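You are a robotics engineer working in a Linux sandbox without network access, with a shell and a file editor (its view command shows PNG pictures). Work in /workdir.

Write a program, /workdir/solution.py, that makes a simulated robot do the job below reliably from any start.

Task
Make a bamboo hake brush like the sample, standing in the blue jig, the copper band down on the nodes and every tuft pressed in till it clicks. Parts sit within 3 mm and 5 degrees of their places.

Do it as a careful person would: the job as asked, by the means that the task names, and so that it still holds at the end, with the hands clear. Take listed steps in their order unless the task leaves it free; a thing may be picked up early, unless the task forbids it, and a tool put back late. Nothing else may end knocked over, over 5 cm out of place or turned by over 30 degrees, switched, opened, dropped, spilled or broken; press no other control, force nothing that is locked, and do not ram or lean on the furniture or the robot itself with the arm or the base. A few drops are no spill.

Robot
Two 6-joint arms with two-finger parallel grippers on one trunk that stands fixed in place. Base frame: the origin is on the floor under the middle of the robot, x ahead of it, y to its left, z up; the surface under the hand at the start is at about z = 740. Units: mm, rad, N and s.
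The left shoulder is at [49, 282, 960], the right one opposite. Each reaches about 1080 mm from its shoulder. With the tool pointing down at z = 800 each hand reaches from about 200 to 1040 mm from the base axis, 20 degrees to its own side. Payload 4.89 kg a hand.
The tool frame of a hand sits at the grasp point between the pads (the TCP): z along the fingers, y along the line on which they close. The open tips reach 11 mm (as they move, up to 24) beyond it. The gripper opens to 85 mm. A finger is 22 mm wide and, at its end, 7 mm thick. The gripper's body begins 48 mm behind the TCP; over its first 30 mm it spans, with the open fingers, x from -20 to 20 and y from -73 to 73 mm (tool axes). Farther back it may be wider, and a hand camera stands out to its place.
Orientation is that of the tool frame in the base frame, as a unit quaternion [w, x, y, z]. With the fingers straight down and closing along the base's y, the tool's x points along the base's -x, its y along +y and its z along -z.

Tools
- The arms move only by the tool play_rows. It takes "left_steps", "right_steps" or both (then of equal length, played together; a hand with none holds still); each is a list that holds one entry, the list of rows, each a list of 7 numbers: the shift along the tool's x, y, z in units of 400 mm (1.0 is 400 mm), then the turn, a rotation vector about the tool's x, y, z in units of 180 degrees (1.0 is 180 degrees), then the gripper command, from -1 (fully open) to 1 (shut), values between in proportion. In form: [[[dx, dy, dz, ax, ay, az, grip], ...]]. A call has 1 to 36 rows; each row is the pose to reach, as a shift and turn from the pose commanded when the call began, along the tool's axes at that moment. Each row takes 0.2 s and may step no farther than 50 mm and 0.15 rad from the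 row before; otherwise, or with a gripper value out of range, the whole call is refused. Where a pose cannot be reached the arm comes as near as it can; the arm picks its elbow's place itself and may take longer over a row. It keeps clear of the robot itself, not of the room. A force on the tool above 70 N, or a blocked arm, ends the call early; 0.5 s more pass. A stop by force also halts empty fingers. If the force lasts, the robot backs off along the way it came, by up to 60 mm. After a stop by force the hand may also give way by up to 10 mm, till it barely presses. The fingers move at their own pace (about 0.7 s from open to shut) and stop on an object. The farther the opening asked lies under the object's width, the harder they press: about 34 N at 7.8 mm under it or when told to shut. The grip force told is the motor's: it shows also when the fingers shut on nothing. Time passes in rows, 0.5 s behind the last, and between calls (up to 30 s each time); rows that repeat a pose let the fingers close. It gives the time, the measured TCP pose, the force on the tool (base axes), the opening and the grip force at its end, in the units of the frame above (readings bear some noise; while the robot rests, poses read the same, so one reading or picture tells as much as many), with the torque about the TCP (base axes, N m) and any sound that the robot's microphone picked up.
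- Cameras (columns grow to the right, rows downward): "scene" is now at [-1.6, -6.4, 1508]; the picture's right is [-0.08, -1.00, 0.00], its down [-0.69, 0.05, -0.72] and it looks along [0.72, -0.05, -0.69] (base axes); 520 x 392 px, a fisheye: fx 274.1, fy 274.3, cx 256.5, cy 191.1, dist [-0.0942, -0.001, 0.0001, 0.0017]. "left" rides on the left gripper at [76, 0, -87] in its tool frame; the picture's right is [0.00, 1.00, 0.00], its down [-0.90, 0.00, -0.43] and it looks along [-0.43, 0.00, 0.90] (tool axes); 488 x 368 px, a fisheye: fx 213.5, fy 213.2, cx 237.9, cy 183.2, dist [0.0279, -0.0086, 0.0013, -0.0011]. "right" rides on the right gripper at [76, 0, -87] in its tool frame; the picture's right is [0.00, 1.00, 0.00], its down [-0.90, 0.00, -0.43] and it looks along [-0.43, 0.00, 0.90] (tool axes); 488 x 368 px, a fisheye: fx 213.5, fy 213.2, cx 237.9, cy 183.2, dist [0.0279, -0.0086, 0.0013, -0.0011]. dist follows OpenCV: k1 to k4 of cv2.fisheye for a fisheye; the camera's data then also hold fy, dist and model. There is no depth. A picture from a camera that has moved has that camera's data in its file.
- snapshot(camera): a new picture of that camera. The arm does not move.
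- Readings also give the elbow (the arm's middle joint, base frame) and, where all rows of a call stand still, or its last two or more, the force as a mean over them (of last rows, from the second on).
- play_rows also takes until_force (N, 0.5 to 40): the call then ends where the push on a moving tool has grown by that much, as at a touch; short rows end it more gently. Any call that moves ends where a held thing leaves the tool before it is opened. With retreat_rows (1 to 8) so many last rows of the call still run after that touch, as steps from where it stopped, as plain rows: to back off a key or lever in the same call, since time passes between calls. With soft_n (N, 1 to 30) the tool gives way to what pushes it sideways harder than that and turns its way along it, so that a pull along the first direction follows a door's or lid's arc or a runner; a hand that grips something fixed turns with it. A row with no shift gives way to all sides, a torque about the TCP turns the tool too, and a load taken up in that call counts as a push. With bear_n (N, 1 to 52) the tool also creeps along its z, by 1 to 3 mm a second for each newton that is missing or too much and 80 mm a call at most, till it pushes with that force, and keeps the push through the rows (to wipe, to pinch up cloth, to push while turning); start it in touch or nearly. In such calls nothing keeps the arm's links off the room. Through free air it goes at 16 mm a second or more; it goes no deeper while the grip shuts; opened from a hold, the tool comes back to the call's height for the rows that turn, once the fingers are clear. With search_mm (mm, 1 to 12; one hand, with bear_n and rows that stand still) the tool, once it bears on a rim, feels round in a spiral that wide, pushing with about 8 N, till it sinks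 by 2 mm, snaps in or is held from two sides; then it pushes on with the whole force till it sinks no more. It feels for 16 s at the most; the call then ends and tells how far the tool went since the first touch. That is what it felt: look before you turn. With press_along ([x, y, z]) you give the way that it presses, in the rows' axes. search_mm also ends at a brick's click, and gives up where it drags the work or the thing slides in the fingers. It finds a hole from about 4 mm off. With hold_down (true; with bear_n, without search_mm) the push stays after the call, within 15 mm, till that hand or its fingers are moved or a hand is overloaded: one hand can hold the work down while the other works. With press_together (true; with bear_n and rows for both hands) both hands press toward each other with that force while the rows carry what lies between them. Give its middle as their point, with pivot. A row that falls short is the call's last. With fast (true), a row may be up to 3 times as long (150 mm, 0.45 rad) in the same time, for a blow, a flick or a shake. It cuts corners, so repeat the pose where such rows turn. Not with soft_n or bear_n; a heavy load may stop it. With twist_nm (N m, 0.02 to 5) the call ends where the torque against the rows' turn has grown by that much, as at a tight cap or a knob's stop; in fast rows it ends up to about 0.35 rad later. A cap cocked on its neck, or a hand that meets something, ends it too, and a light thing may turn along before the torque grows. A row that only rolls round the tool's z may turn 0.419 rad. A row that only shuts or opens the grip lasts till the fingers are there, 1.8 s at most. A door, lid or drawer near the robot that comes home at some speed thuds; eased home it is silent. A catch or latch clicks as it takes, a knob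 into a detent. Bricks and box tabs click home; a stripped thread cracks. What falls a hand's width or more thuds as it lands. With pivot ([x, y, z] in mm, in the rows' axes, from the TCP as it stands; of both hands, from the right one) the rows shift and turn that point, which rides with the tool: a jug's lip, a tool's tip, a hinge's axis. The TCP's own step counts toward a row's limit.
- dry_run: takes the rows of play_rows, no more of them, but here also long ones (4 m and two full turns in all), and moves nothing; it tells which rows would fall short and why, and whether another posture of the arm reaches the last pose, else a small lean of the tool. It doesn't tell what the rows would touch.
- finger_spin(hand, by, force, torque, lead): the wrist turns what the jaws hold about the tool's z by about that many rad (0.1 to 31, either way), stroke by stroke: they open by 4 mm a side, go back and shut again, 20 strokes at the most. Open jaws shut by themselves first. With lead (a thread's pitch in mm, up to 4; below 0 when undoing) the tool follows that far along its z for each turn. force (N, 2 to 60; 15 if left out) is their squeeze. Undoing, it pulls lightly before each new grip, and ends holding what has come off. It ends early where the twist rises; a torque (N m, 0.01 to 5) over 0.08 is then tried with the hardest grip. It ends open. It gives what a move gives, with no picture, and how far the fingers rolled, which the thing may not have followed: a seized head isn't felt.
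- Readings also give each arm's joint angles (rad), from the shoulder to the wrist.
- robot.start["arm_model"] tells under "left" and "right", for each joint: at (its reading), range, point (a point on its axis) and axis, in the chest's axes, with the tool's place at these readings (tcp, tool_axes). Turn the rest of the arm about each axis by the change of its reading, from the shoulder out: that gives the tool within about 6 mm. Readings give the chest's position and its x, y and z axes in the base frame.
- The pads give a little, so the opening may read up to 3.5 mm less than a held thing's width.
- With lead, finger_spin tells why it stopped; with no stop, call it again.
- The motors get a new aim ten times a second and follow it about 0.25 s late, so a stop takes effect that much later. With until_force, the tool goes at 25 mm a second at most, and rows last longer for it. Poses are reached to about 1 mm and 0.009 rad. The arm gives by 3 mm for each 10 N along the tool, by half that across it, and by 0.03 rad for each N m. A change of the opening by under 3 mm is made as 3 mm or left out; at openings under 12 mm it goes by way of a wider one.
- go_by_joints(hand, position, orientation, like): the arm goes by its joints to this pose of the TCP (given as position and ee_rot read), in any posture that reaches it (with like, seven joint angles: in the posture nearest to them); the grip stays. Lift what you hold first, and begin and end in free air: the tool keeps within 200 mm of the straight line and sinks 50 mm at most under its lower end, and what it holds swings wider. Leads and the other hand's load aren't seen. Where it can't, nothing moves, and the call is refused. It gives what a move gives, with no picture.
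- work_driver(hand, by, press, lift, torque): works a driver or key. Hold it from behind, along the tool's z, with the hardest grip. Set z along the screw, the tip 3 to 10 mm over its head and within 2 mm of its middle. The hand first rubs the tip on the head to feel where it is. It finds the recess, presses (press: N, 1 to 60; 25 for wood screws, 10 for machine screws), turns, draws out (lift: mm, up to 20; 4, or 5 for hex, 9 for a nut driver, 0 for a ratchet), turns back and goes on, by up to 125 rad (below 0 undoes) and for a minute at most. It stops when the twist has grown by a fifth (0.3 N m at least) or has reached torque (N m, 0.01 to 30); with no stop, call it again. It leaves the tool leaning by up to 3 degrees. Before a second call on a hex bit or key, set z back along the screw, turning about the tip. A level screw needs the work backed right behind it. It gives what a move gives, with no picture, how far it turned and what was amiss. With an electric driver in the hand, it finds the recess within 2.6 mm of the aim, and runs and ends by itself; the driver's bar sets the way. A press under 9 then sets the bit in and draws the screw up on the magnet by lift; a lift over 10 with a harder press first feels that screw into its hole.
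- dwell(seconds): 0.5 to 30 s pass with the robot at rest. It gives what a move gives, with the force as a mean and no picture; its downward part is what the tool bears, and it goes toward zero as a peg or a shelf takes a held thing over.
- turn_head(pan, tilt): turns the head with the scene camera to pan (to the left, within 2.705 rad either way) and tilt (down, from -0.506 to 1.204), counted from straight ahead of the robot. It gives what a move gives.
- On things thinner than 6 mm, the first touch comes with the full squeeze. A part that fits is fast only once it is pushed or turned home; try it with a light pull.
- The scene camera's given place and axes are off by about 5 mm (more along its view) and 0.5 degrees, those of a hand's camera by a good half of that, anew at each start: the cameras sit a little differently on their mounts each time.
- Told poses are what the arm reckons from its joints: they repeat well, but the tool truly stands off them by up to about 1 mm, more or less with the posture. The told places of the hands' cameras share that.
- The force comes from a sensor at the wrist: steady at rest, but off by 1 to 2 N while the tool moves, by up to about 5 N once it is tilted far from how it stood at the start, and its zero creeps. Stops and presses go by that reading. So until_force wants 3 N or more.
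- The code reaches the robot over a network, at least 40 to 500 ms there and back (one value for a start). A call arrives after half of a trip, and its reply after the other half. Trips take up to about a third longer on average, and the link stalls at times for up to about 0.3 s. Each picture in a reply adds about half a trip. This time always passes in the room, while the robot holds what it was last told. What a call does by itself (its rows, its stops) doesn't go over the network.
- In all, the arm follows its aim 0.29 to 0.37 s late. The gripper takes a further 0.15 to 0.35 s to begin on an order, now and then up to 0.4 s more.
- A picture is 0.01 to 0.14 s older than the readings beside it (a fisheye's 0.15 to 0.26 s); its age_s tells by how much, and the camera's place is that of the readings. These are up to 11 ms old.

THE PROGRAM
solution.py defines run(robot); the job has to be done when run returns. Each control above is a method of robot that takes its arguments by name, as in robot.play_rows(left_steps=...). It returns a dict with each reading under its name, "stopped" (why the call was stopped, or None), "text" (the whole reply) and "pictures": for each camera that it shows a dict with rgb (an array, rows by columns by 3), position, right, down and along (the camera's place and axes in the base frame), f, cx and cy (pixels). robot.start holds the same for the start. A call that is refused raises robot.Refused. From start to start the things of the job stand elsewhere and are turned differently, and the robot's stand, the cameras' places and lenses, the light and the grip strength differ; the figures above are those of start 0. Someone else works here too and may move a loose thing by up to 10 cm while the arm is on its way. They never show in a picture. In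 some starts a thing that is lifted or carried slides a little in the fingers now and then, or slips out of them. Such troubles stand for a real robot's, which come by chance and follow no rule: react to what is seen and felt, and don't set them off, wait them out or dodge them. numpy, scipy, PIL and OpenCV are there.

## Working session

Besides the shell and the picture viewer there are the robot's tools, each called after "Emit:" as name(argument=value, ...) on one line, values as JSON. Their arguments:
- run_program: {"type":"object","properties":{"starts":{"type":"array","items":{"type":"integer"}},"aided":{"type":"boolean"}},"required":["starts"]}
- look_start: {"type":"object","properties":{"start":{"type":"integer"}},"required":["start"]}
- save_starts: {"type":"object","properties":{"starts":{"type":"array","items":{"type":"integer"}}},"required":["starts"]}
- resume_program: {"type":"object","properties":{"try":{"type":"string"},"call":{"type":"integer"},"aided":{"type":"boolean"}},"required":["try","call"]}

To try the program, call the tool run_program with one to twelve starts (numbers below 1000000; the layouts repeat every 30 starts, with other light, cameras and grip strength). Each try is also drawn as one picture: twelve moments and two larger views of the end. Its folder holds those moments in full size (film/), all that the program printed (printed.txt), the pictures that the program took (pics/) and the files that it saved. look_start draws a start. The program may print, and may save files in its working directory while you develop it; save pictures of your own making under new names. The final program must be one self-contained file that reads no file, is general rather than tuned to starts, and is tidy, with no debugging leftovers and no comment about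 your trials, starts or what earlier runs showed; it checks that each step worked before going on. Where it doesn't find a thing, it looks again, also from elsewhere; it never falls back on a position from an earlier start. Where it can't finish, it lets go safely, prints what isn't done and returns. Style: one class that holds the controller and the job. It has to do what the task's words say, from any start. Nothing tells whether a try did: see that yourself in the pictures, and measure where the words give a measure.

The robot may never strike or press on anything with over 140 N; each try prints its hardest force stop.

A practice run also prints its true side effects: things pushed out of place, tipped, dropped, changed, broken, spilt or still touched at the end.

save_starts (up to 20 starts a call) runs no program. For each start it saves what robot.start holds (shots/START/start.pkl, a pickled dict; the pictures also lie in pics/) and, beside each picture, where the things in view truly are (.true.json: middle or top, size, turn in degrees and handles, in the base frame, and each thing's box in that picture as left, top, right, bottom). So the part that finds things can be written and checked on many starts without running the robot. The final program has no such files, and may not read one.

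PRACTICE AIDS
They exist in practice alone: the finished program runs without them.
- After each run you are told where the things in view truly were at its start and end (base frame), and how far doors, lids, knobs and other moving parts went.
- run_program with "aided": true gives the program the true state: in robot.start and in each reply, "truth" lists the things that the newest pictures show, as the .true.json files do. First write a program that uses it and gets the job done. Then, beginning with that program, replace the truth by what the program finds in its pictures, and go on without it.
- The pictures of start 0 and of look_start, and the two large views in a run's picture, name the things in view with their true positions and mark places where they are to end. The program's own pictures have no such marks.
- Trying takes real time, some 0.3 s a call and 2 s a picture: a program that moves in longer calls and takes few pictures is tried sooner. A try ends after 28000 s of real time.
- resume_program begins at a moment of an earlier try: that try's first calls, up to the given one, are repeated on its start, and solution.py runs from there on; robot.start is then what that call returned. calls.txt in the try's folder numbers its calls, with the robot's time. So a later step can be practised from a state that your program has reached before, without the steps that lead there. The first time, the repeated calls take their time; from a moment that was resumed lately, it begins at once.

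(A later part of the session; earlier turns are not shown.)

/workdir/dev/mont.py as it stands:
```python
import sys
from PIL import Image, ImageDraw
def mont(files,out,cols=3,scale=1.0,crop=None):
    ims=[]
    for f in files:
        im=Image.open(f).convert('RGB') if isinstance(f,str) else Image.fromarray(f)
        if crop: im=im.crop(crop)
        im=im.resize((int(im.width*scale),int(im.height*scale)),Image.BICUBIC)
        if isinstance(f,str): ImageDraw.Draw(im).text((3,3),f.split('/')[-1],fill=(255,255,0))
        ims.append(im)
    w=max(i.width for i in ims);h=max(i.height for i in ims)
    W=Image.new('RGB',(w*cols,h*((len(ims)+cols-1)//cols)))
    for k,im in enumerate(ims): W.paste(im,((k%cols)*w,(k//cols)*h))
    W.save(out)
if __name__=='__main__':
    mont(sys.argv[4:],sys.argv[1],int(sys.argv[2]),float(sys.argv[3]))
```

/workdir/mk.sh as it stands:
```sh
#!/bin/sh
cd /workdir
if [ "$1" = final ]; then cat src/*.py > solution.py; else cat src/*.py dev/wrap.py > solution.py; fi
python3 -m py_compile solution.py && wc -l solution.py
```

```bash
cd /workdir; cat src/d_vision.py
```

```text
    # ---- Seeing ----

    def look(self):
        """A picture from the working hand, with each pixel's chance of having each colour."""
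        hand = self.hand
        shot = self.robot.snapshot(camera=hand)['pictures'][hand]
        axes = np.column_stack([shot['right'], shot['down'], shot['along']])
        image = cv2.GaussianBlur(shot['rgb'].astype(np.float32), (0, 0), 0.7)
        logs = np.log(image + 2)
        tone = np.dstack([-np.diff(logs), np.log(image.mean(-1) + 2)])
        wood = tone[(abs(tone - (0.21, 0.37, 5.0)) < (0.11, 0.11, 0.7)).all(-1)]
        if len(wood) > 4000 or hand not in self.wood:
            self.wood[hand] = np.median(wood, 0) if len(wood) else np.array([0.2, 0.35, 5.0])
        tone = np.float32(tone - self.wood[hand])
        odds = {}
        for name, mean, spread, (ab, ac, bc) in COLOURS:
            shape = np.linalg.cholesky(np.outer(spread, spread) * [[1, ab, ac], [ab, 1, bc], [ac, bc, 1]])
            off = np.square((tone - np.float32(mean)) @ np.float32(inv(shape).T)).sum(-1)
            odds[name] = odds.get(name, 0) + (1 + off / 6) ** -4.5 / float(np.diag(shape).prod())
        total = sum(odds.values())
        odds['hair'], odds['tip'] = odds['hair'] + odds['tip'], 0.6 * odds['hair'] + odds['tip']
        return SimpleNamespace(
            hand=hand, lens=shot, image=image, light=tone[..., 2],
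            chance={name: value / total for name, value in odds.items()},
            told=frame(shot['position'], Rotation.from_matrix(axes).as_rotvec()),
            gripper=moved(self.gripper(self.width()), self.told(hand)))

    def eye(self, view):
        return inv(self.board[view.hand]) @ view.told @ self.mount[view.hand]

    def fingers_in(self, view):
        return moved(view.gripper[:10], inv(self.board[view.hand]))

    @staticmethod
    def bend(lens, angle):
        return angle * np.polyval([*lens['dist'][::-1], 1], angle ** 2)

    def project(self, view, eye, points):
        lens = view.lens
        local = (points - eye[:3, 3]) @ eye[:3, :3]
        off = np.maximum(norm(local[..., :2], axis=-1, keepdims=True), 1e-9)
        bent = self.bend(lens, np.minimum(np.arctan2(off, local[..., 2:]), 1.5))
        return local[..., :2] / off * bent * (lens['f'], lens['fy']) + (lens['cx'], lens['cy'])

    def rays(self, view, eye, pixels):
        lens = view.lens
        flat = (pixels - (lens['cx'], lens['cy'])) / (lens['f'], lens['fy'])
        bent = np.maximum(norm(flat, axis=-1, keepdims=True), 1e-9)
        table = np.linspace(0, 1.5, 300)
        angle = np.interp(bent, self.bend(lens, table), table)
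        return np.concatenate([flat / bent * np.sin(angle), np.cos(angle)], -1) @ eye[:3, :3].T

    @staticmethod
    def in_picture(view, pixels):
        """Whether the pixels lie in the lens's circle and above the gripper's body."""
        height, width = view.light.shape
        inside = norm(pixels - (width / 2, height / 2), axis=-1) < 0.467 * width
        return inside & (pixels[..., 1] > 3) & (pixels[..., 1] < 0.79 * height)

    @staticmethod
    def trace(solids, origins, rays):
        """For each ray, the distance to the first solid that it meets and that solid's index."""
        depth, index = np.full(len(rays), np.inf), np.full(len(rays), -1)
        for number, solid in enumerate(solids):
            axes = solid.pose[:3, :3].T
            start = axes @ np.atleast_2d(origins - solid.pose[:3, 3]).T
            way = axes @ rays.T + 1e-12
            middle, spread = -start / way, solid.half[:, None] / abs(way)
            if solid.round:
                square = way[0] ** 2 + way[1] ** 2
                middle[:2] = -(start[0] * way[0] + start[1] * way[1]) / square
                gap = middle[0] ** 2 - (start[0] ** 2 + start[1] ** 2 - solid.half[0] ** 2) / square
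                spread[:2] = np.sign(gap) * np.sqrt(abs(gap))
            enter, leave = (middle - spread).max(0), (middle + spread).min(0)
            hit = (enter < leave) & (enter > 0) & (enter < depth)
            depth[hit], index[hit] = enter[hit], number
        return depth, index

    @staticmethod
    def towards(solids, origin, rays):
        """Those of the solids that may lie in the bundle of rays."""
        middle = rays.mean(0) / norm(rays.mean(0))
        cone = np.arccos(np.clip((rays @ middle).min(), -1, 1))
        offsets = np.array([solid.pose[:3, 3] for solid in solids]).reshape(-1, 3) - origin
        sizes = np.array([norm(solid.half) for solid in solids])
        ranges = norm(offsets, axis=1)
        angles = np.arccos(np.clip(offsets @ middle / ranges, -1, 1))
        near = (ranges < sizes) | (angles < cone + np.arcsin(np.minimum(sizes / ranges, 1)))
        return [solid for solid, keep in zip(solids, near) if keep]

    def judge(self, kind, poses, views, around, taken=(), faces=PLAIN_FACES):
        """A function that tells how well a pose near these explains the pictures.

        It gives the score, the share of the part's pixels that have the right colour, and their
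        number. Only the given faces count, and no pixels that are hidden by the solids around
        or show the taken ones.
        """
        part = PARTS[kind]
        corners = np.vstack([apply(pose, CORNERS * (part.half + 7)) for pose in poses])
        bundles = []
        for view in views:
            eye = self.eye(view)
            outline = self.project(view, eye, corners)
            low = np.maximum(outline.min(0), 0).astype(int)
            high = np.minimum(outline.max(0), view.light.shape[::-1]).astype(int)
            if (high <= low).any():
                continue
            stride = int(np.sqrt(np.prod(high - low) / 2500)) + 1
            pixels = np.mgrid[low[0]:high[0]:stride, low[1]:high[1]:stride].reshape(2, -1).T
            pixels = pixels[self.in_picture(view, pixels)]
            if not len(pixels):
                continue
            rays, origin = self.rays(view, eye, pixels), eye[:3, 3]
            limit = self.trace(self.towards(around + self.fingers_in(view), origin, rays),
                               origin, rays)[0] + 1
            if taken:
                limit[self.trace(self.towards(taken, origin, rays), origin, rays)[1] >= 0] = 0
            at = pixels[:, 1], pixels[:, 0]
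            chances = [view.chance[solid.face][at] if solid.face in faces else np.zeros(len(rays))
                       for solid in part.solids]
            bundles.append(np.column_stack([np.tile(origin, (len(rays), 1)), rays, limit,
                                            np.full(len(rays), stride ** 2), view.light[at], *chances]))
        data = np.vstack(bundles or [np.zeros((0, 9 + len(part.solids)))])
        origins, rays, (limit, area, light), chances = data[:, :3], data[:, 3:6], data[:, 6:9].T, data[:, 9:]
        holes = np.array([solid.face == 'hole' for solid in part.solids])
        plain = np.array([solid.face in faces for solid in part.solids])

        def verdict(pose):
            depth, index = self.trace(moved(part.solids, pose), origins, rays)
            seen = np.flatnonzero(depth < limit)
            body, hollow = seen[plain[index[seen]]], seen[holes[index[seen]]]
            if not len(body):
                return 0.0, 0.0, 0.0
            size = area[body].sum()
            share = chances[body, index[body]] @ area[body] / size
            score = 2 * (share - 0.8 * LEAST_SHARE[kind]) * size
            darker = light[body].mean() - light[hollow]
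            return score + area[hollow] @ np.clip(4 * darker - 1.5, -2, 2), share, size
        return verdict

    @staticmethod
    def freedoms(kind, pose):
        """Ways in which a resting part can be off, each about 1 mm at the part's ends."""
        part, upright = PARTS[kind], abs(pose[2, :3]).argmax()
        ways = [[*pose[:2, axis], 0, 0, 0, 0] for axis in range(3) if axis != upright]
        if not (part.solids[0].round and upright == 2):
            ways.append([0, 0, 0, 0, 0, 1 / part.half.max()])
        return np.array(ways)

    @staticmethod
    def align(verdict, pose, ways, steps=(4, 2, 1, 0.5)):
        """Slides the pose along the ways as long as that explains the pictures better."""
        best = verdict(pose)[0]
        for step in steps:
            for _ in range(6):
                before = best
                for way in step * np.vstack([ways, -ways]):
                    trial = nudged(pose, way[:3], way[3:])
                    score = verdict(trial)[0]
                    if score > best:
                        pose, best = trial, score
                if best == before:
                    break
        return pose

    def align_at_rest(self, kind, verdict, pose, heights):
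        """The resting pose near this one that explains the pictures best."""
        pose = self.align(lambda trial: verdict(self.settled(kind, trial, heights)), pose,
                          self.freedoms(kind, pose))
        return self.settled(kind, pose, heights)

    @staticmethod
    def contours(solid, origin):
        """Points and directions along the solid's edges and, for a rod, its outline."""
        half, lines = solid.half, []
        if solid.round:
            angles = np.arange(40) * np.pi / 20
            circle = np.column_stack([np.cos(angles), np.sin(angles), 0 * angles])
            lines += [(circle * half + z * UP, np.cross(UP, circle)) for z in (-half[2], half[2])]
            x, y, _ = apply(inv(solid.pose), origin)
            spread = np.arccos(min(half[0] / max(np.hypot(x, y), 1e-6), 1))
            sides = np.arctan2(y, x) + np.array([-spread, spread])
            rails = [(2, half * (np.cos(a), np.sin(a), 0)) for a in sides] if spread else []
        else:
            rails = [(axis, half * corner * (np.arange(3) != axis))
                     for axis in range(3) for corner in CORNERS if corner[axis] > 0]
        for axis, middle in rails:
            along = np.outer(np.arange(1.5 - half[axis], half[axis] - 1, 1.5), np.eye(3)[axis])
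            lines.append((middle + along, np.tile(np.eye(3)[axis], (len(along), 1))))
        points, directions = map(np.vstack, zip(*lines))
        return apply(solid.pose, points), directions @ solid.pose[:3, :3].T

    def edges(self, view, kind, pose, around):
        """The part's edges that the picture should show.

        Gives their points, their pixels, the directions across them, a number for the two faces
        that meet there, and the picture's colours at quarter pixels across them.
        """
        eye = self.eye(view)
        origin = eye[:3, 3]
        own = moved(PARTS[kind].solids, pose)
        points, directions = map(np.vstack, zip(*(self.contours(solid, origin) for solid in own)))
        pixels = self.project(view, eye, points)
        along = self.project(view, eye, points + 0.1 * directions) - pixels
        normals = along[:, ::-1] * (1, -1) / np.maximum(norm(along, axis=1), 1e-9)[:, None]
        keep = self.in_picture(view, pixels) & (norm(along, axis=1) > 0.02)

        sides = np.array([0, -1.6, -0.5, 0.5, 1.6])[:, None, None]
        rays = self.rays(view, eye, pixels + sides * normals).reshape(-1, 3)
        scene = widened(own, -0.02) + self.towards(around + self.fingers_in(view), origin, rays)
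        depth, index = (result.reshape(5, -1) for result in self.trace(scene, origin, rays))
        names = sorted({solid.face for solid in scene} | {'hand'})
        faces = np.array([names.index(solid.face) for solid in scene] + [-1])[index[1:]]
        reach = norm(points - origin, axis=1)
        keep &= (depth[0] > reach - 0.5) & (faces != names.index('hand')).all(0)
        keep &= (faces[0] == faces[1]) & (faces[1] != faces[2]) & (faces[2] == faces[3])
        keep &= ~((index[2:4] >= len(own)) & (depth[2:4] < reach + 3)).any(0)
        normals[faces[1] > faces[2]] *= -1
        points, pixels, normals = points[keep], pixels[keep], normals[keep]
        pairs = np.sort(faces[1:3, keep], 0).T @ (100, 1)

        samples = pixels[:, None] + ACROSS[:, None] * normals[:, None]
        profiles = np.stack([map_coordinates(view.image[..., channel], samples.T[::-1], order=3,
                                             prefilter=False, mode='nearest').T
                             for channel in range(3)], -1)
        return points, pixels, normals, pairs, profiles

    def match_edges(self, view, kind, pose, around):
        """Finds the part's edges in the picture near where the pose puts them.

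        Gives the edge points in the part's frame, the pixels where they are seen, the
        directions across the edges, and weights.
        """
        points, pixels, normals, pairs, profiles = self.edges(view, kind, pose, around)
        slopes, weights = np.zeros(profiles.shape[:2]), np.zeros(len(points))
        for pair in np.unique(pairs):
            group = pairs == pair
            contrast = (profiles[group, 15] - profiles[group, 5]).mean(0)
            slopes[group] = np.gradient(profiles[group] @ contrast / (norm(contrast) + 1e-6), 0.25, axis=1)
            weights[group] = 1 / max(group.sum(), 25)
        peak = slopes[:, 1:-1].argmax(1) + 1
        left, top, right = (slopes[np.arange(len(peak)), peak + k] for k in (-1, 0, 1))
        found = ACROSS[peak] + 0.125 * (right - left) / np.maximum(2 * top - left - right, 1e-6)
        good = (top >= np.maximum(left, right)) & (top > 1.5)
        weights *= top ** 2 / (top ** 2 + 36)
        return (apply(inv(pose), points[good]), (pixels + found[:, None] * normals)[good],
                normals[good], weights[good])

    def solve(self, model, matches, spreads, noise):
        """The parameters, expected within their spreads, that lay the edges where they are seen.

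        For each view's matches, the model turns the parameters into the poses of eye and part.
        The noise is the error, in pixels, that the points of one edge have in common.
        """
        def errors(values):
            gaps = []
            for view, (points, pixels, normals, _) in matches:
                eye, pose = model(view, values)
                gaps.append(((self.project(view, eye, apply(pose, points)) - pixels) * normals).sum(1))
            return np.concatenate(gaps)

        weights = np.concatenate([match[3] for _, match in matches]) / noise ** 2
        prior = np.diag(1 / np.square(spreads))
        values = np.zeros(len(spreads))
        for scale in (4, 1.5, 0.7, 0.4, 0.4):
            gaps = errors(values)
            slopes = np.array([errors(values + 0.01 * unit) - gaps for unit in np.eye(len(values))]) / 0.01
            weighted = slopes * weights / (1 + (gaps / scale) ** 2)
            values = values - np.linalg.solve(weighted @ slopes.T + prior,
                                              weighted @ gaps + prior @ values)
        return values

    def sharpen(self, kind, expected, pose, views, around, ways, spreads):
        """Fits the part's edges, starting from the pose, within the spreads of the expected one."""
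        def model(view, values):
            twist = values @ ways
            return self.eye(view), nudged(expected, twist[:3], twist[3:])

        for _ in range(2):
            matches = [(view, self.match_edges(view, kind, pose, around)) for view in views]
            pose = model(views[0], self.solve(model, matches, spreads, 0.3))[1]
        return pose

    def end_for_end(self, pose, view):
        """A pipe's pose, reversed if need be: its open end has a dark bore and the node near it."""
        def light(points):
            pixels = self.project(view, self.eye(view), points)
            return map_coordinates(view.light, pixels.T[::-1], order=1, mode='nearest')

        middle, axis = pose[:3, 3], pose[:3, 2]
        if abs(axis[2]) > 0.7:
            rim, bore = (light(middle + 60 * UP + CORNERS[::2] * (out, out, 0)) for out in (3.9, 2))
            right = (np.median(rim) - bore.min() > 0.22) == (axis[2] > 0)
        else:
            lines = [light(middle + 6.5 * UP + np.outer(node + np.arange(-4, 4.1, 0.5), axis))
                     for node in (NODE, -NODE)]
            dips = [(line[0] + line[-1]) / 2 - line.min() for line in lines]
            right = dips[0] > dips[1]
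        return pose if right else pose @ frame(turn=(0, np.pi, 0))

    def measure(self, thing, views):
        """Updates the pose of a resting thing from close pictures, the first from above it."""
        def judged(pose):
            return self.judge(kind, [pose], views[-1:], around, taken)(pose)[:2]

        kind, around = thing.kind, self.fixtures() + self.others(thing)
        taken = widened(self.others(thing), 1)
        # A lying part also fits fairly well further along itself, above all the bar with its holes.
        ahead = thing.pose[:3, PARTS[kind].half.argmax()] * (1, 1, 0)
        starts = [nudged(thing.pose, along * ahead) for along in (ROW[1:4] if ahead.any() else [0])]
        verdict, heights = self.judge(kind, starts, views, around, taken), self.supports(around)
        pose = max((self.align_at_rest(kind, verdict, start, heights) for start in starts),
                   key=lambda option: verdict(option)[0] * (1 - distance(option, thing.pose) / 200))
        score, share = judged(pose)
        if len(views) == 1:
            for rival in self.find(kind, views, self.guesses(kind, views, around), around):
                own, portion = judged(rival.pose)
                if share < LEAST_SHARE[kind] or (distance(rival.pose, pose) < 60 and own > 1.4 * score):
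                    pose, score, share = rival.pose, own, portion
        if share < LEAST_SHARE[kind]:
            self.loose = [other for other in self.loose if other is not thing]
            raise RuntimeError(f'the {kind} is not where it was')
        if kind == 'pipe':
            pose = self.end_for_end(pose, views[0])
        ways = self.freedoms(kind, pose)
        thing.pose = self.sharpen(kind, pose, pose, views, around, ways, [2] * len(ways))

    def patches(self, kind, view, around):
        """Rays to the patches of the part's colour that the parts around do not account for."""
        eye = self.eye(view)
        mask = np.uint8(view.chance[KEY_COLOURS[kind]] > 0.5)
        if kind != 'tuft':
            mask = cv2.morphologyEx(mask, cv2.MORPH_OPEN, np.ones((2, 2)))
        pixels = np.argwhere(mask)[:, ::-1]
        lookalikes = STANDS if kind == 'pipe' else []
        known = widened(parts_among(around) + self.fingers_in(view) + lookalikes, 3)
        hidden = self.trace(known, eye[:3, 3], self.rays(view, eye, pixels))[1] >= 0
        mask[tuple(pixels[hidden | ~self.in_picture(view, pixels)].T[::-1])] = 0
        _, _, stats, centres = cv2.connectedComponentsWithStats(mask)
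        areas, centres = stats[1:, cv2.CC_STAT_AREA], centres[1:]
        order = [k for k in np.argsort(-areas) if areas[k] >= (5 if kind == 'tuft' else 40)]
        rays = self.rays(view, eye, centres[order])
        return rays[rays[:, 2] < -0.35][:8]

    def guesses(self, kind, views, around):
        """Groups of poses at rest, each of which would show the part at a patch of its colour."""
        part = PARTS[kind]
        key = next(s.pose[:3, 3] for s in part.solids if s.face == KEY_COLOURS[kind]) * UP
        heights, groups = self.supports(around), []
        for view in views:
            origin = self.eye(view)[:3, 3]
            for ray, (turn, span, supports) in product(self.patches(kind, view, around), STANCES[kind]):
                stance = frame(turn=np.array(turn) * DEG)
                for support in supports:
                    level = support + self.half_height(kind, stance) + apply(stance, key)[2]
                    point = origin + ray * (level - origin[2]) / ray[2]
                    if any(turn == other and norm(point - place) < 6 for other, place, _ in groups):
                        continue
                    poses = [nudged(stance, turn=yaw * DEG * UP) for yaw in range(0, span, 15)]
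                    rests = [self.settled(kind, placed(p, point - apply(p, key)), heights) for p in poses]
                    groups.append((turn, point, [p for p in rests if norm(apply(p, key) - point) < 7.5]))
        return [poses for _, _, poses in groups if poses]

    def stands_out(self, kind, pose, views, around, taken):
        """Whether the colour ends on both sides of the part, as it does not on a large patch."""
        shifts = [(2 * PARTS[kind].half[0] + 8) * np.array([np.cos(a), np.sin(a), 0])
                  for a in np.arange(4) * np.pi / 4]
        pairs = [[nudged(pose, shift), nudged(pose, -shift)] for shift in shifts]
        verdict = self.judge(kind, sum(pairs, []), views, around, taken)
        return any(max(verdict(other)[1] for other in pair) < 0.7 * LEAST_SHARE[kind]
                   for pair in pairs)

    def find(self, kind, views, groups, around):
        """The parts of this kind that the pictures show near the groups of poses, best first."""
        known, heights, offers = parts_among(around), self.supports(around), []
        for poses in groups:
            verdict = self.judge(kind, poses, views, around, known)
            pose = max(poses, key=lambda option: verdict(option)[0])
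            if verdict(pose)[1] > 0.45 * LEAST_SHARE[kind]:
                verdict = self.judge(kind, [pose], views, around, known)
                pose = self.align_at_rest(kind, verdict, pose, heights)
                offers.append((verdict(pose)[0], pose))
        found = []
        for score, pose in sorted(offers, key=lambda offer: -offer[0]):
            if score > 0 and all(distance(pose, other.pose) > 11 for other in found):
                taken = known + widened(self.solids_of(found), 1)
                own, share, size = self.judge(kind, [pose], views, around, taken)(pose)
                _, key_share, key_size = self.judge(kind, [pose], views, around, taken,
                                                    [KEY_COLOURS[kind]])(pose)
                if (own > 0.4 * score and share > LEAST_SHARE[kind] and size > 80
                        and key_share > 0.2 and key_share * key_size > 8
                        and self.stands_out(kind, pose, views, around, taken)):
                    found.append(thing_at(kind, pose))
        return found
```

```bash
cd /workdir; cat src/e_plan.py; cat dev/wrap.py; cat dev/opt.sh
```

```text
    # ---- Planning ----

    def ground(self, solids):
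        """Height maps of the solids: for the fingers at each fit, for the body, and for room."""
        tall = [solid for solid in solids if solid.pose[2, 3] > 60]
        return SimpleNamespace(fingers=[self.height_map(solids, margin) for _, margin in FITS],
                               body=self.height_map(solids, 6),
                               room=np.maximum(self.height_map(solids, 28), self.height_map(tall, 85)))

    def has_room(self, hand, tool, opening, fit, ground):
        reaches, _, wrist = self.posture(hand, tool)
        if opening not in self.skins:
            solids = self.gripper(opening)
            self.skins[opening] = self.skin(solids[:4], 3), self.skin(solids[4:], 9)
        fingers, body = self.skins[opening]
        return (reaches and self.clearance(ground.fingers[fit], apply(tool, fingers)) > 1
                and self.clearance(ground.body, np.vstack([apply(tool, body), wrist])) > 5)

    def holds(self, kind, level):
        """Where fingers can close on a part at rest: their heading, its width, offsets and effort.

        The offsets are from the part's middle along the pads. A lying tuft is best taken by its
        hair, but where there is no room beside it, from end to end.
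        """
        part, standing = PARTS[kind], self.half_height(kind, level) > 20
        if standing and part.solids[0].round:
            return [(heading * DEG, part.width, offset, abs(offset) / 4)
                    for heading in range(-180, 180, 15) for offset in (0, 5, -5)]
        holds = []
        for axis, sign in product(range(3), (1, -1)):
            if part.half[axis] < 30 and abs(level[2, axis]) < 0.5:
                heading = np.arctan2(-sign * level[0, axis], sign * level[1, axis])
                endwise = part.half[axis] > 20
                best, reach = 0, 6 if standing or endwise else part.half.max() - 6
                if kind == 'tuft' and not endwise:
                    best, reach = 10 * level[:3, 2] @ downward(heading)[:3, 0], 18
                holds += [(heading, 2 * part.half[axis], best + step, abs(step) / 4 + 25 * endwise)
                          for step in (0, 6, -6, 12, -12, 18, -18, 28, -28, 36, -36, 48, -48)
                          if abs(step) <= reach]
        return holds

    def grasps(self, thing, ground, pitches, plain=False):
        """Ways to take the part, easiest first: hand, tool in the part's frame, pitch, opening."""
        def effort(option):
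            hand, (heading, _, _, awkward), pitch, depth, fit = option
            return (8 * hands.index(hand) + abs(wrapped(heading - usual)) / 2 + awkward
                    + pitches.index(pitch) + (depths[0] - depth) / 2 + 2.5 * fit)

        kind, part = thing.kind, PARTS[thing.kind]
        level = self.levelled(kind, thing.pose)
        top, middle = self.half_height(kind, level), level[:3, 3]
        standing = top > 20
        depths = [part.depth, max(part.depth - 6, 12)] if standing else [min(part.depth, 2 * top - 1.5)]
        usual = SEAT_HEADINGS[kind][0] * DEG if standing else heading_of(self.aim())
        hands = self.hands_for(middle)
        holds = [hold for hold in self.holds(kind, level) if not (plain and hold[2])]
        options = product(hands, holds, pitches, depths, range(len(FITS)))
        for hand, (heading, width, offset, _), pitch, depth, fit in sorted(options, key=effort):
            tool = downward(heading, pitch * DEG)
            pad = (0, 0, TIP - 10) if standing else (-7 * np.sign(round(tool[2, 0], 3)), 0, TIP - 3)
            position = middle + offset * downward(heading)[:3, 0] - tool[:3, :3] @ pad
            opening = width + 2 * FITS[fit][0]
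            position[2] = level[2, 3] + top - depth - TIP * tool[2, 2] + 11 * abs(tool[2, 0])
            grasp = inv(level) @ placed(tool, position)
            if self.has_room(hand, thing.pose @ grasp, opening, fit, ground):
                yield hand, grasp, pitch, opening

    def set_downs(self, thing, hand, grasp, pitch, opening, ground):
        """Transfers that leave the part in an open place on the board, nearest first."""
        spots = np.array(list(product(range(-140, 141, 20), range(-420, 421, 35), [0])), float)
        spots = spots[self.height_at(ground.room, spots) == 0]
        ranges = norm((spots - thing.pose[:3, 3])[:, :2], axis=1)
        start = heading_of(thing.pose @ grasp)
        headings = sorted(np.arange(-180, 180, 45) * DEG, key=lambda h: abs(wrapped(h - start)))
        outline = CORNERS * PARTS[thing.kind].half
        for spot, heading in product(spots[np.argsort(ranges + 500 * (ranges < 30))[:40]], headings):
            goal = downward(heading, pitch * DEG) @ inv(grasp)
            goal = placed(goal, spot + self.half_height(thing.kind, goal) * UP)
            if ((self.height_at(ground.room, apply(goal, outline)) <= 0).all()
                    and self.has_room(hand, goal @ grasp, opening, 0, ground)):
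                yield Transfer(hand, grasp, opening, goal, False)

    def direct(self, thing, seat, ground):
        """A transfer straight into the seat, if there is one."""
        if self.flips_needed(thing.kind, thing.pose):
            return None
        for hand, grasp, _, opening in self.grasps(thing, ground, (0,), plain=True):
            start = heading_of(thing.pose @ grasp)
            for heading in sorted(SEAT_HEADINGS[thing.kind], key=lambda h: abs(h * DEG - start)):
                goal = placed(downward(heading * DEG) @ inv(grasp), seat[:3, 3])
                if self.posture(hand, goal @ grasp)[0]:
                    return Transfer(hand, grasp, opening, goal, True)
        return None

    def flips(self, thing, now, later):
        """Transfers that bring the part a quarter turn nearer to upright."""
        needed = self.flips_needed(thing.kind, thing.pose)
        grasps = self.grasps(thing, now, (-45, -60, 45, 30, -30, 60)) if needed else ()
        for hand, grasp, pitch, opening in islice(grasps, 30):
            after = pitch - 90 * np.sign(pitch)
            if self.flips_needed(thing.kind, downward(0, after * DEG) @ inv(grasp)) < needed:
                yield from islice(self.set_downs(thing, hand, grasp, after, opening, later), 6)

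    def shifts(self, thing, now, later):
        """Transfers that only move the part to an open place."""
        for way in islice(self.grasps(thing, now, (0, 20, -20, 35, -35, 50, -50, 58, -58)), 6):
            yield from islice(self.set_downs(thing, *way, later), 24)

    def route(self, thing, seat, now, later):
        """The first transfer on a way that ends with the part in its seat, or None."""
        transfer = self.direct(thing, seat, later)
        if transfer:
            return transfer
        for transfer in chain(islice(self.flips(thing, now or later, later), 12),
                              self.shifts(thing, now, later) if now else ()):
            if self.route(thing_at(thing.kind, self.levelled(thing.kind, transfer.goal)), seat, None, later):
                return transfer
        return None

    def choose(self, things, seat, coming=()):
        """One of the things and its next transfer; failing that, a neighbour to move away.

        The solids that are coming will stand in the way of all but this transfer.
        """
        def grounds(thing, extra):
            solids = self.fixtures() + self.others(thing)
            now = self.ground(solids)
            return now, self.ground(solids + extra) if extra else now

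        maps = [grounds(thing, list(coming)) for thing in things]
        direct = [(thing, self.direct(thing, seat, later)) for thing, (_, later) in zip(things, maps)]
        direct = [(thing, transfer) for thing, transfer in direct if transfer]
        if direct:
            return min(direct, key=lambda pair: distance(pair[0].pose, seat) - 100 * pair[1].opening)
        for thing, (now, later) in zip(things, maps):
            transfer = self.route(thing, seat, now, later)
            if transfer:
                return thing, transfer
        for thing in things:
            surroundings = box('wood', (*thing.pose[:2, 3], 0), (85, 85, 1))
            for other in sorted(self.loose, key=lambda other: distance(other.pose, thing.pose)):
                if other is not thing and distance(other.pose, thing.pose) < 110:
                    for transfer in self.shifts(other, *grounds(other, [surroundings, *coming])):
                        return other, transfer
        raise RuntimeError(f'no room to take a {things[0].kind}')


# ======== practice-only logging wrapper ========
import pickle, time, traceback
np.set_printoptions(suppress=True, precision=2, linewidth=220)
LIMIT = 760; SLIDE = 0; OVERRIDE = False; DROP = 0
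NAMES = {'bar': 'butt bar', 'pipe': 'bamboo pipe', 'band': 'copper band', 'tuft': 'hair tuft'}
_log = open('log.txt', 'w'); _print = print
def print(*a, **k):
    _print(*a, file=_log, flush=True)
    if str(a[0]).startswith(('Trouble', 'Not ', 'The ', 'ABORT')): _print(str(a[0])[:110])
def _d(p): return '%s z%s y%.1f' % (np.round(p[:3, 3], 2), np.round(p[:3, 2], 3), np.rad2deg(np.arctan2(p[1, 1], p[0, 1])))
class Proxy:
    def __init__(s, r, m): s.r, s.m, s.start, s.Refused, s.n = r, m, r.start, r.Refused, 0
    def play_rows(s, **k):
        s.n += 1; r = s.r.play_rows(**k); s.m.truth = r.get('truth'); h = s.m.hand
        s.m.calls.append((s.n, h, {q: v for q, v in r.items() if q not in ('pictures',)}, k))
        m = s.m
        if r['time'] > LIMIT: raise SystemExit
        if m.held and m.truth:
            c = [t for t in m.truth if NAMES[m.held.kind] in t['name']]; T = frame(r[h + '_position'], Rotation.from_quat(np.roll(r[h + '_ee_rot'], -1)).as_rotvec())
            t = min(c, key=lambda t: norm(t['centre'] - apply(T, m.held.pose[:3, 3]))) if c else None
            if t:
                now = apply(inv(T), np.array(t['centre'])); was = getattr(m.held, 'true', now); m.held.true = now
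                if norm(now - was) > 1.6: m.say('    !!SLID', m.held.kind, now - was, 'tilt', t['tilt'], 'w', r[h + '_grip_width'], r[h + '_grip_force'], 'touch' * ('until_force' in k))
        extra = [l for l in r['text'].split('\n') if l.startswith('heard')]
        if extra: s.m.say('   ', extra)
        return r
    def snapshot(s, **k):
        s.n += 1; r = s.r.snapshot(**k); s.m.truth = r.get('truth'); return r
class Dev(BrushMaker):
    def __init__(s, robot):
        s.rng = np.random.default_rng(int(abs(robot.start['left_position'][0]) * 10)); s.truth = None; s.calls = []; s.views = []; s.events = []; s.t0 = time.time(); s.tag = ''
        BrushMaker.__init__(s, Proxy(robot, s))
    def say(s, *a): print('%6.1f #%d' % (s.reading['time'], s.robot.n), *a, flush=True)
    def true(s, kind, pose):
        c = [t for t in (s.truth or []) if NAMES.get(kind, 'jig') in t['name']]
        if not c: return ''
        p = (s.board[s.hand] @ pose)[:3, 3]; t = min(c, key=lambda t: norm(t['centre'] - p))
        return ' | est-true %s yaw %s tilt %s' % (np.round(p - t['centre'], 1), t.get('yaw'), t.get('tilt'))
    def look(s):
        v = BrushMaker.look(s); v.id = len(s.views); h = s.hand
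        s.views.append(dict(id=v.id, call=s.robot.n, hand=h, shot=v.lens, reading={q: w for q, w in s.reading.items() if q not in ('pictures', 'arm_model')}, truth=s.truth,
                            held=s.held and dict(vars(s.held)), loose=[(t.kind, t.pose) for t in s.loose], built=[(t.kind, t.pose) for t in s.built], by=traceback.extract_stack()[-2].name, board=s.board[h], mount=s.mount[h]))
        return v
    def calibrate(s):
        r = BrushMaker.calibrate(s); h = s.hand
        s.say('calibrated', h, 'mount', s.mount[h][:3, 3], turn_of(s.mount[h]) / DEG, 'board', s.board[h][:3, 3], turn_of(s.board[h])[2] / DEG, s.true('jig', JIG)); return r
    def take_stock(s, views):
        t = time.process_time(); r = BrushMaker.take_stock(s, views); s.say('stock', r, 'views', [v.id for v in views], 'cpu %.1f' % (time.process_time() - t))
        for q in s.loose: print('        ', q.kind, _d(q.pose), s.true(q.kind, q.pose))
        return r
    def choose(s, *a):
        t = time.process_time(); th, tr = BrushMaker.choose(s, *a); g = th.pose @ tr.grasp; e = tr.goal @ tr.grasp
        s.say('CHOOSE', th.kind, _d(th.pose), tr.hand, 'head %.0f pitch %.0f open %.1f' % (heading_of(g) / DEG, np.arcsin(g[2, 0]) / DEG, tr.opening), 'final' if tr.final else 'to %s head %.0f pitch %.0f' % (_d(tr.goal), heading_of(e) / DEG, np.arcsin(e[2, 0]) / DEG), 'cpu %.1f' % (time.process_time() - t)); return th, tr
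    def measure(s, th, views):
        p = th.pose
        try: BrushMaker.measure(s, th, views)
        finally: s.events.append(('measure', th.kind, p, th.pose, [v.id for v in views])); s.say('  measure', [v.id for v in views], 'moved', th.pose[:3, 3] - p[:3, 3], _d(th.pose), s.true(th.kind, th.pose))
    def set_opening(s, o):
        th = getattr(s, 'picking', None)
        if o == 0 and th and s.half_height(th.kind, th.pose) > 7.2 and s.troubles == 0 and s.rng.random() < SLIDE:
            deep = min(PARTS[th.kind].depth, 2 * s.half_height(th.kind, th.pose) - 1.5)
            dz = s.rng.uniform(1, min(18, deep - 4)); sw = s.rng.uniform(-11, 11) * DEG; a = s.aim()
            pad = apply(a, (TIP - 10) * UP); g = frame(pad + dz / 2 * UP) @ frame(turn=sw * a[:3, 1]) @ frame(dz / 2 * UP - pad) @ a
            s.play(s.path((g, 5), (g, 5))); s.fake = inv(s.tool()) @ th.pose; s.say('  test slide %.1f %.1f' % (dz, sw / DEG))
        BrushMaker.set_opening(s, o)
    def pick(s, th, tr):
        s.picking = th; s.fake = None
        try: r = BrushMaker.pick(s, th, tr)
        finally: s.picking = None
        if r and s.fake is not None:
            s.fake[1, 3] = s.held.pose[1, 3]; s.held.fake = s.fake
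        if r and s.truth:
            T = s.told(s.hand); s.held.true = apply(inv(T), np.array(min([t for t in s.truth if NAMES[th.kind] in t['name']], key=lambda t: norm(t['centre'] - apply(T, s.held.pose[:3, 3])))['centre']))
        s.say('  picked', r, 'w', s.width(), s.reading[s.hand + '_grip_force'], s.true(th.kind, s.tool() @ s.held.pose) if r else ''); return r
    def check_held(s, v):
        p = s.held.pose; r = BrushMaker.check_held(s, v); q = s.held.pose; s.events.append(('held', s.held.kind, p, q, v.id))
        s.say('  held', v.id, 'SLID' * s.held.slid, 'shift', q[:3, 3] - p[:3, 3], 'turn', turn_of(q @ inv(p)) / DEG, 'w', s.width(), s.true(s.held.kind, r))
        f = getattr(s.held, 'fake', None)
        if f is not None:
            e = -PARTS[s.held.kind].half[2] * UP; s.say('  test error foot', apply(q, e) - apply(f, e), 'swing', turn_of(q @ inv(f)) / DEG); s.held.fake = None
            if OVERRIDE: s.held.pose = f; r = s.tool() @ f
        return r
    def remeasure(s, th, v):
        p = th.pose; r = BrushMaker.remeasure(s, th, v); s.events.append(('remeasure', th.kind, p, th.pose, v.id)); e = PARTS[th.kind].half[2] * UP
        s.say('  remeasure', v.id, th.kind, 'share %.2f' % r, 'top', apply(th.pose, e), 'moved', apply(th.pose, e) - apply(p, e), s.true(th.kind, th.pose)); return r
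    def insert(s, home):
        s.home = home
        try: return BrushMaker.insert(s, home)
        finally: s.home = None
    def play(s, poses, openings=None, touch=None):
        r = BrushMaker.play(s, poses, openings, touch); home = getattr(s, 'home', None)
        if touch and (s.held or touch > 10): s.say('    touch', touch, r, 'tool', s.tool()[:3, 3] - (home[:3, 3] if home is not None else 0), 'F', s.force(), s.held and s.true(s.held.kind, s.tool() @ s.held.pose))
        return r
    def glide(s, poses, openings):
        if s.held and not getattr(s.held, 'carried', 0):
            s.held.carried = 1
            if len(poses) > 7 and s.troubles == 0 and s.rng.random() < DROP:
                k = s.rng.integers(5, len(poses)); held, s.held = s.held, None; s.say('  test drop', held.kind, 'row', k, 'of', len(poses), (poses[k - 2] @ held.pose)[:3, 3])
                s.play(poses[:k], [0] * (k - 4) + [held.width + 14] * 4); s.play([s.aim()] * 3); s.held = held; s.play([s.aim()] * 3, [0] * 3)
        BrushMaker.glide(s, poses, openings)
    def let_go(s):
        r = BrushMaker.let_go(s); s.say('  let go', _d(r.pose), s.true(r.kind, r.pose), 'real %.0f' % (time.time() - s.t0)); return r
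def run(robot):
    m = Dev(robot)
    try: m.run()
    except SystemExit: print('ABORTED')
    except Exception: traceback.print_exc(file=__import__('sys').stdout)
    m.say('end, real %.0f' % (time.time() - m.t0))
    pickle.dump(dict(views=m.views, events=m.events, calls=m.calls, board=m.board, mount=m.mount), open('log.pkl', 'wb'))
#!/bin/sh
# usage: dev/opt.sh 'SLIDE = 1; OVERRIDE = True'
cd /workdir; ./mk.sh; sed -i "s/^LIMIT = 760.*/&; $1/" solution.py; grep -n "^LIMIT" solution.py
```

```bash
cd /workdir; export OMP_NUM_THREADS=1 OPENBLAS_NUM_THREADS=1; grep -h "held .* SLID" runs/01[678]_start*/log.txt | wc -l; for d in runs/01[678]_start*; do grep -H "held .* SLID" $d/log.txt | cut -c1-200; done; cat dev/t32.py; cat dev/off.py; cat dev/t11.py
```

```text
37
runs/016_start139/log.txt: 127.3 #58   held 21 SLID shift [2.74 0.03 5.86] turn [ 0.   10.59  0.  ] w 24.0 
runs/016_start139/log.txt: 130.3 #60   held 22 SLID shift [-1.4  -0.01 20.66] turn [ -0.   -16.04   0.  ] w 24.0 
runs/016_start139/log.txt: 133.5 #62   held 23 SLID shift [10.25 -0.01  2.15] turn [ 0.   16.03  0.  ] w 24.0 
runs/016_start139/log.txt: 137.0 #64   held 24 SLID shift [-0.13 -0.   -0.01] turn [ 0. -0.  0.] w 24.0 
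runs/017_start14/log.txt: 263.8 #116   held 36 SLID shift [-3.33 -0.05  3.29] turn [ 0. -4.  0.] w 12.9  | est-true [ 0.  -1.  -4.4] yaw -106.0 tilt 3
runs/017_start14/log.txt: 266.9 #118   held 37 SLID shift [-0.   -0.05 -0.  ] turn [0.   0.01 0.  ] w 12.9  | est-true [-0.4 -1.2 -3.5] yaw -107.0 tilt 1
runs/017_start5/log.txt:  98.0 #44   held 16 SLID shift [-0.79  0.17  3.92] turn [-0.   -0.14  0.  ] w 23.9  | est-true [ 0.4  0.8 -0.8] yaw -90.0 tilt 1
runs/017_start5/log.txt: 101.6 #46   held 17 SLID shift [-0.78 -0.06  3.94] turn [-0.   -2.53  0.  ] w 23.9  | est-true [ 0.1  1.9 -2.3] yaw -90.0 tilt 1
runs/017_start5/log.txt: 104.3 #48   held 18 SLID shift [-0.01 -0.1  -0.04] turn [ 0. -0.  0.] w 23.9  | est-true [ 0.4  1.3 -1.7] yaw -90.0 tilt 1
runs/017_start6/log.txt: 151.7 #66   held 22 SLID shift [-0.12  0.72  2.94] turn [0.   2.32 0.  ] w 24.0  | est-true [-0.9 -1.   0.4] yaw 90.0 tilt 0
runs/017_start6/log.txt: 154.6 #68   held 23 SLID shift [-0.06  0.23 -0.01] turn [ 0.   -0.16 -0.  ] w 24.0  | est-true [-1.  -0.4 -0.3] yaw 90.0 tilt 2
runs/017_start6/log.txt: 158.4 #70   held 24 SLID shift [ 0.08 -0.04  0.02] turn [-0.   -0.08 -0.  ] w 24.0  | est-true [-0.9 -0.9  0.4] yaw 90.0 tilt 2
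runs/018_start15/log.txt: 165.6 #69   held 23 SLID shift [-2.17  0.58  4.44] turn [-0.    1.05 -0.  ] w 24.0  | est-true [ 0.1  0.9 -5.4] yaw -90.0 tilt 1
runs/018_start15/log.txt: 374.7 #168   held 51 SLID shift [ 2.8  -0.06  5.41] turn [ 0.  6. -0.] w 12.9  | est-true [-0.6  0.2 -4.4] yaw 180.0 tilt 91
runs/018_start15/log.txt: 377.7 #170   held 52 SLID shift [-0.   -0.05 -0.  ] turn [0. 0. 0.] w 12.9  | est-true [-0.1 -0.4 -4.4] yaw -173.0 tilt 85
runs/018_start15/log.txt: 454.8 #206   held 62 SLID shift [-0.3   0.02  8.97] turn [-0.   -0.02 -0.  ] w 22.8  | est-true [ 0.2 -0.1 -4.2] yaw 90.0 tilt 1
runs/018_start15/log.txt: 458.8 #208   held 63 SLID shift [-0.06  0.08 -0.01] turn [0.   0.01 0.  ] w 22.8  | est-true [-0.4  0.5 -4. ] yaw 90.0 tilt 1
runs/018_start28/log.txt: 276.1 #128   held 40 SLID shift [-4.95 -0.35 10.07] turn [-0. -8. -0.] w 22.8  | est-true [ 1.2 -0.7  0.2] yaw 179.0 tilt 14
runs/018_start28/log.txt: 279.3 #130   held 41 SLID shift [ 0.07 -0.07  0.01] turn [0. 0. 0.] w 22.8  | est-true [ 1.1 -1.2 -0.1] yaw 179.0 tilt 6
runs/018_start5/log.txt: 198.0 #93   held 31 SLID shift [11.01 -0.05  6.57] turn [-0. 16. -0.] w 12.8  | est-true [-0.  10.3 -6.1] yaw -90.0 tilt 0
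runs/018_start5/log.txt: 206.6 #98   held 32 SLID shift [-14.6   -0.07  -3.69] turn [  0. -16.  -0.] w 12.4  | est-true [ -0.5  -4.5 -21. ] yaw -106.0 tilt 35
runs/018_start5/log.txt: 233.4 #111   held 37 SLID shift [11.03 -0.11  6.37] turn [-0. 16. -0.] w 12.8  | est-true [-0.2 10.9 -6. ] yaw -90.0 tilt 0
runs/018_start5/log.txt: 241.8 #116   held 38 SLID shift [-14.06  -0.01  -1.58] turn [ -0. -16.   0.] w 12.4  | est-true [ -0.4  -3.2 -22.7] yaw -109.0 tilt 37
runs/018_start5/log.txt: 244.2 #118   held 39 SLID shift [-12.25   0.01  -6.51] turn [  0. -16.  -0.] w 12.4  | est-true [ -0.5  -8.1 -16. ] yaw -107.0 tilt 21
runs/018_start5/log.txt: 246.5 #120   held 40 SLID shift [-2.63 -0.08 -1.14] turn [ 0. -4.  0.] w 12.4  | est-true [  0.   -6.6 -18.1] yaw -106.0 tilt 5
runs/018_start9/log.txt: 323.2 #135   held 43 SLID shift [6.59 0.12 8.18] turn [ -0.   -15.98   0.  ] w 15.1  | est-true [ 4.2  4.1 -8.9] yaw 149.0 tilt 1
runs/018_start9/log.txt: 327.3 #137   held 44 SLID shift [2.72 0.02 6.25] turn [-0.   -4.99 -0.  ] w 15.1  | est-true [  3.2   3.8 -16.4] yaw 149.0 tilt 15
runs/018_start9/log.txt: 330.5 #139   held 45 SLID shift [ 0.03 -0.01 -0.01] turn [-0.    0.02  0.  ] w 15.1  | est-true [  2.1   2.4 -17.3] yaw 149.0 tilt 20
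runs/018_start9/log.txt: 406.7 #167   held 53 SLID shift [ 7.44  0.16 13.97] turn [ -0.   -10.98  -0.  ] w 12.7  | est-true [ -1.   10.3 -12.3] yaw 45.0 tilt 1
runs/018_start9/log.txt: 410.3 #169   held 54 SLID shift [ 0.02 -0.12 -0.01] turn [ 0.    0.01 -0.  ] w 12.7  | est-true [ -0.4   7.3 -14. ] yaw 44.0 tilt 10
runs/018_start9/log.txt: 446.8 #182   held 58 SLID shift [-4.18 -0.27  2.48] turn [-0.    0.44 -0.  ] w 12.7  | est-true [-0.3  1.3 -3.1] yaw 47.0 tilt 1
runs/018_start9/log.txt: 470.2 #193   held 61 SLID shift [ 0.7  -0.11 -5.01] turn [-0.    1.01 -0.  ] w 12.4  | est-true [0.1 0.6 5.4] yaw 47.0 tilt 0
runs/018_start9/log.txt: 472.9 #195   held 62 SLID shift [ 0.51 -0.07 -5.04] turn [0. 1. 0.] w 12.4  | est-true [ 0.   1.4 10.1] yaw 47.0 tilt 1
runs/018_start9/log.txt: 475.6 #197   held 63 SLID shift [ 0.11 -0.14 -5.01] turn [-0.   0.5 -0. ] w 12.4  | est-true [ 0.2  1.8 15. ] yaw 47.0 tilt 2
runs/018_start9/log.txt: 479.5 #199   held 64 SLID shift [ 0.14 -0.05  8.02] turn [ 0.   -0.52 -0.  ] w 12.4  | est-true [-0.7 -0.6  1.8] yaw 45.0 tilt 1
runs/018_start9/log.txt: 537.2 #224   held 71 SLID shift [0.25 0.52 3.03] turn [ 0. -1.  0.] w 22.7  | est-true [ 0.9 -0.9 -0.1] yaw -90.0 tilt 1
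runs/018_start9/log.txt: 546.1 #226   held 72 SLID shift [ 0.23 -0.21  0.01] turn [0.   0.01 0.  ] w 22.7  | est-true [-0.2 -0.5  0.2] yaw 90.0 tilt 0
# pictures only, several runs: RUN:START=id,id
from off import *
ims=[]
for a in sys.argv[1:]:
    r,ids=a.split('='); L=Log(r); m=L.m
    for i in map(int,ids.split(',')):
        v=L.view(i); im=overlay(m,v,m.solids_of(m.loose),1,(0,0,488,300)) if os.environ.get('OV') else gam(v.lens['rgb'][:300],.8).copy()
        cv2.putText(im,f'{r} {i}',(3,14),0,.5,(255,255,255)); ims.append(im)
while len(ims)%3: ims.append(0*ims[0])
cv2.imwrite('v/a.png',np.vstack([np.hstack(ims[k:k+3]) for k in range(0,len(ims),3)])[...,::-1])
import sys,pickle,json,time,os; sys.path.insert(0,'dev')
import numpy as np, cv2
src=''.join(open('src/'+f).read() for f in sorted(os.listdir('src')) if f.endswith('.py'))
open('dev/core.py','w').write(src)
from core import *
from cam import loadpic, gam
from mont import mont
np.set_printoptions(suppress=True,precision=2,linewidth=200)
a=np.deg2rad(25.5); CAMT=np.eye(4); CAMT[:3,:3]=np.array([[0,1,0],[-np.cos(a),0,-np.sin(a)],[-np.sin(a),0,np.cos(a)]]).T; CAMT[:3,3]=[76.4,0,-87.5]
class Fake:
    def __init__(s): s.start=pickle.load(open('shots/0/start.pkl','rb')); s.shot=None
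    def snapshot(s,camera): return {'pictures':{camera:s.shot}}
def maker():
    m=BrushMaker(Fake()); m.reading=dict(m.reading); m.unexplored=[]; return m
def view(m,hand,shot,width=85,reading=None):
    m.hand=hand; m.robot.shot=shot
    if reading is not None: m.reading=dict(m.reading,**reading)
    else:
        c=np.eye(4); c[:3,:3]=np.c_[shot['right'],shot['down'],shot['along']]; c[:3,3]=shot['position']; t=c@inv(CAMT)
        q=Rotation.from_matrix(t[:3,:3]).as_quat()
        m.reading[hand+'_position']=t[:3,3]; m.reading[hand+'_ee_rot']=[q[3],*q[:3]]; m.reading[hand+'_grip_width']=width
    v=m.look(); v.tool=m.tool(); return v
def start0():
    m=maker()
    m.board={'left':frame((649.9,-15,749)),'right':frame((650.8,-14.6,749))}
    M0={'left':[5.0,-0.73,1.3,0.06,0.1,0.1],'right':[-0.8,0,-4.45,-0.2,-0.23,-0.5]}
    m.mount={h:frame(M0[h][:3],np.array(M0[h][3:])/100) for h in M0}
    return m
def old(m,run,name,width=85):
    return view(m,name.split('_')[1],loadpic(f'runs/00{run}_start0/pics/{name}.png'),width)
def overlay(m,v,solids,scale=2,crop=None,g=.7):
    h,w=v.light.shape; x0,y0,x1,y1=crop or (0,0,w,h)
    im=gam(cv2.resize(v.lens['rgb'][y0:y1,x0:x1],None,fx=scale,fy=scale,interpolation=cv2.INTER_CUBIC),g)
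    X,Y=np.meshgrid((np.arange(im.shape[1])+.5)/scale-.5+x0,(np.arange(im.shape[0])+.5)/scale-.5+y0)
    eye=m.eye(v); idx=m.trace(solids,eye[:3,3],m.rays(v,eye,np.stack([X,Y],-1).reshape(-1,2)))[1].reshape(X.shape)
    e=(idx!=np.roll(idx,1,0))|(idx!=np.roll(idx,1,1)); im[e]=(im[e]*.4+np.array([0,255,255])*.6).astype(np.uint8)
    return im
PAL={'wood':(210,170,110),'table':(130,160,130),'iron':(0,0,255),'walnut':(120,0,160),'copper':(255,120,0),'bamboo':(255,255,0),'red':(255,0,0),'hair':(255,255,255),'hand':(50,50,50),'tip':(-255,0,0)}
def classes(v):
    return np.clip(sum(v.chance[k][...,None]*np.array(PAL[k]) for k in PAL),0,255).astype(np.uint8)
def desc(t):
    p=t.pose if hasattr(t,'pose') else t
    return '%s %s z-axis %s yaw %.1f'%(getattr(t,'kind',''),np.round(p[:3,3],2),np.round(p[:3,2],3),np.rad2deg(np.arctan2(p[1,1],p[0,1])))
import glob
KIND={'walnut butt bar':'bar','bamboo pipe':'pipe','copper band':'band','goat hair tuft':'tuft'}
class Log:
    def __init__(s,run):
        r,_,st=str(run).partition(':'); s.dir=glob.glob('runs/%03d_start%s'%(int(r),st or '*'))[0]; d=pickle.load(open(s.dir+'/log.pkl','rb')); s.__dict__.update(d)
        s.m=maker(); s.m.board=dict(s.board); s.m.mount=dict(s.mount); s.cache={}
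    def view(s,i,state=True):
        m,e=s.m,s.views[i]; m.hand=e['hand']; m.reading=dict(m.reading,**e['reading'])
        if i not in s.cache: s.cache[i]=view(m,e['hand'],e['shot'],reading=e['reading']); s.cache[i].id=i
        if state:
            m.loose=[thing_at(*t) for t in e['loose']]; m.built=[thing_at(*t) for t in e['built']]; m.held=e['held'] and SimpleNamespace(**e['held'])
        return s.cache[i]
def edges(m,v,kind,pose,around,scale=5,pad=14,g=.7,size=None):
    eye=m.eye(v); o=m.project(v,eye,apply(pose,CORNERS*PARTS[kind].half)); c=(o.min(0)+o.max(0))/2
    hw=np.array(size)/2 if size else (o.max(0)-o.min(0))/2+pad
    x0,y0=np.maximum(c-hw,0).astype(int); x1,y1=np.minimum((x0,y0)+2*hw,v.light.shape[::-1]).astype(int)
    im=gam(cv2.resize(v.lens['rgb'][y0:y1,x0:x1],None,fx=scale,fy=scale,interpolation=cv2.INTER_CUBIC),g).copy()
    P,px,n,w=m.match_edges(v,kind,pose,around); pr=m.project(v,eye,apply(pose,P))
    f=lambda p:tuple(np.int32(np.round(((p-(x0,y0))+.5)*scale-.5)).tolist())
    for a,b in zip(pr,px): cv2.line(im,f(a),f(b),(255,0,0),1); cv2.circle(im,f(a),1,(0,255,255),-1)
    cv2.putText(im,str(getattr(v,'id','')),(3,14),0,.5,(255,255,255))
    return im
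from off import *
ims=[]
for a in sys.argv[1:]:
    r,ids=a.split('='); L=Log(r); m=L.m
    for i in map(int,ids.split(',')):
        v=L.view(i); k=m.held.kind; f=getattr(m.held,'fake',None); pose=m.tool()@(m.held.pose if f is None else f)
        eye=m.eye(v); o=m.project(v,eye,(m.tool()@m.held.pose)[:3,3][None])[0].astype(int); h=int(os.environ.get('H',62)); crop=(o[0]-30,o[1]-h,o[0]+30,o[1]+h); S=3
        a1=gam(cv2.resize(v.lens['rgb'][crop[1]:crop[3],crop[0]:crop[2]],None,fx=S,fy=S,interpolation=cv2.INTER_CUBIC),.8)
        if os.environ.get('FIT'): pose=m.check_held(v)
        a2=overlay(m,v,moved(PARTS[k].solids,pose)+m.fingers_in(v),S,crop)
        a3=cv2.resize(classes(v)[crop[1]:crop[3],crop[0]:crop[2]],None,fx=S,fy=S,interpolation=cv2.INTER_NEAREST)
        cv2.putText(a1,f'{r} {i}',(3,14),0,.5,(255,255,255))
        ims.append(np.vstack([a1,a2,a3]))
cv2.imwrite('v/a.png',np.hstack(ims)[...,::-1])
```

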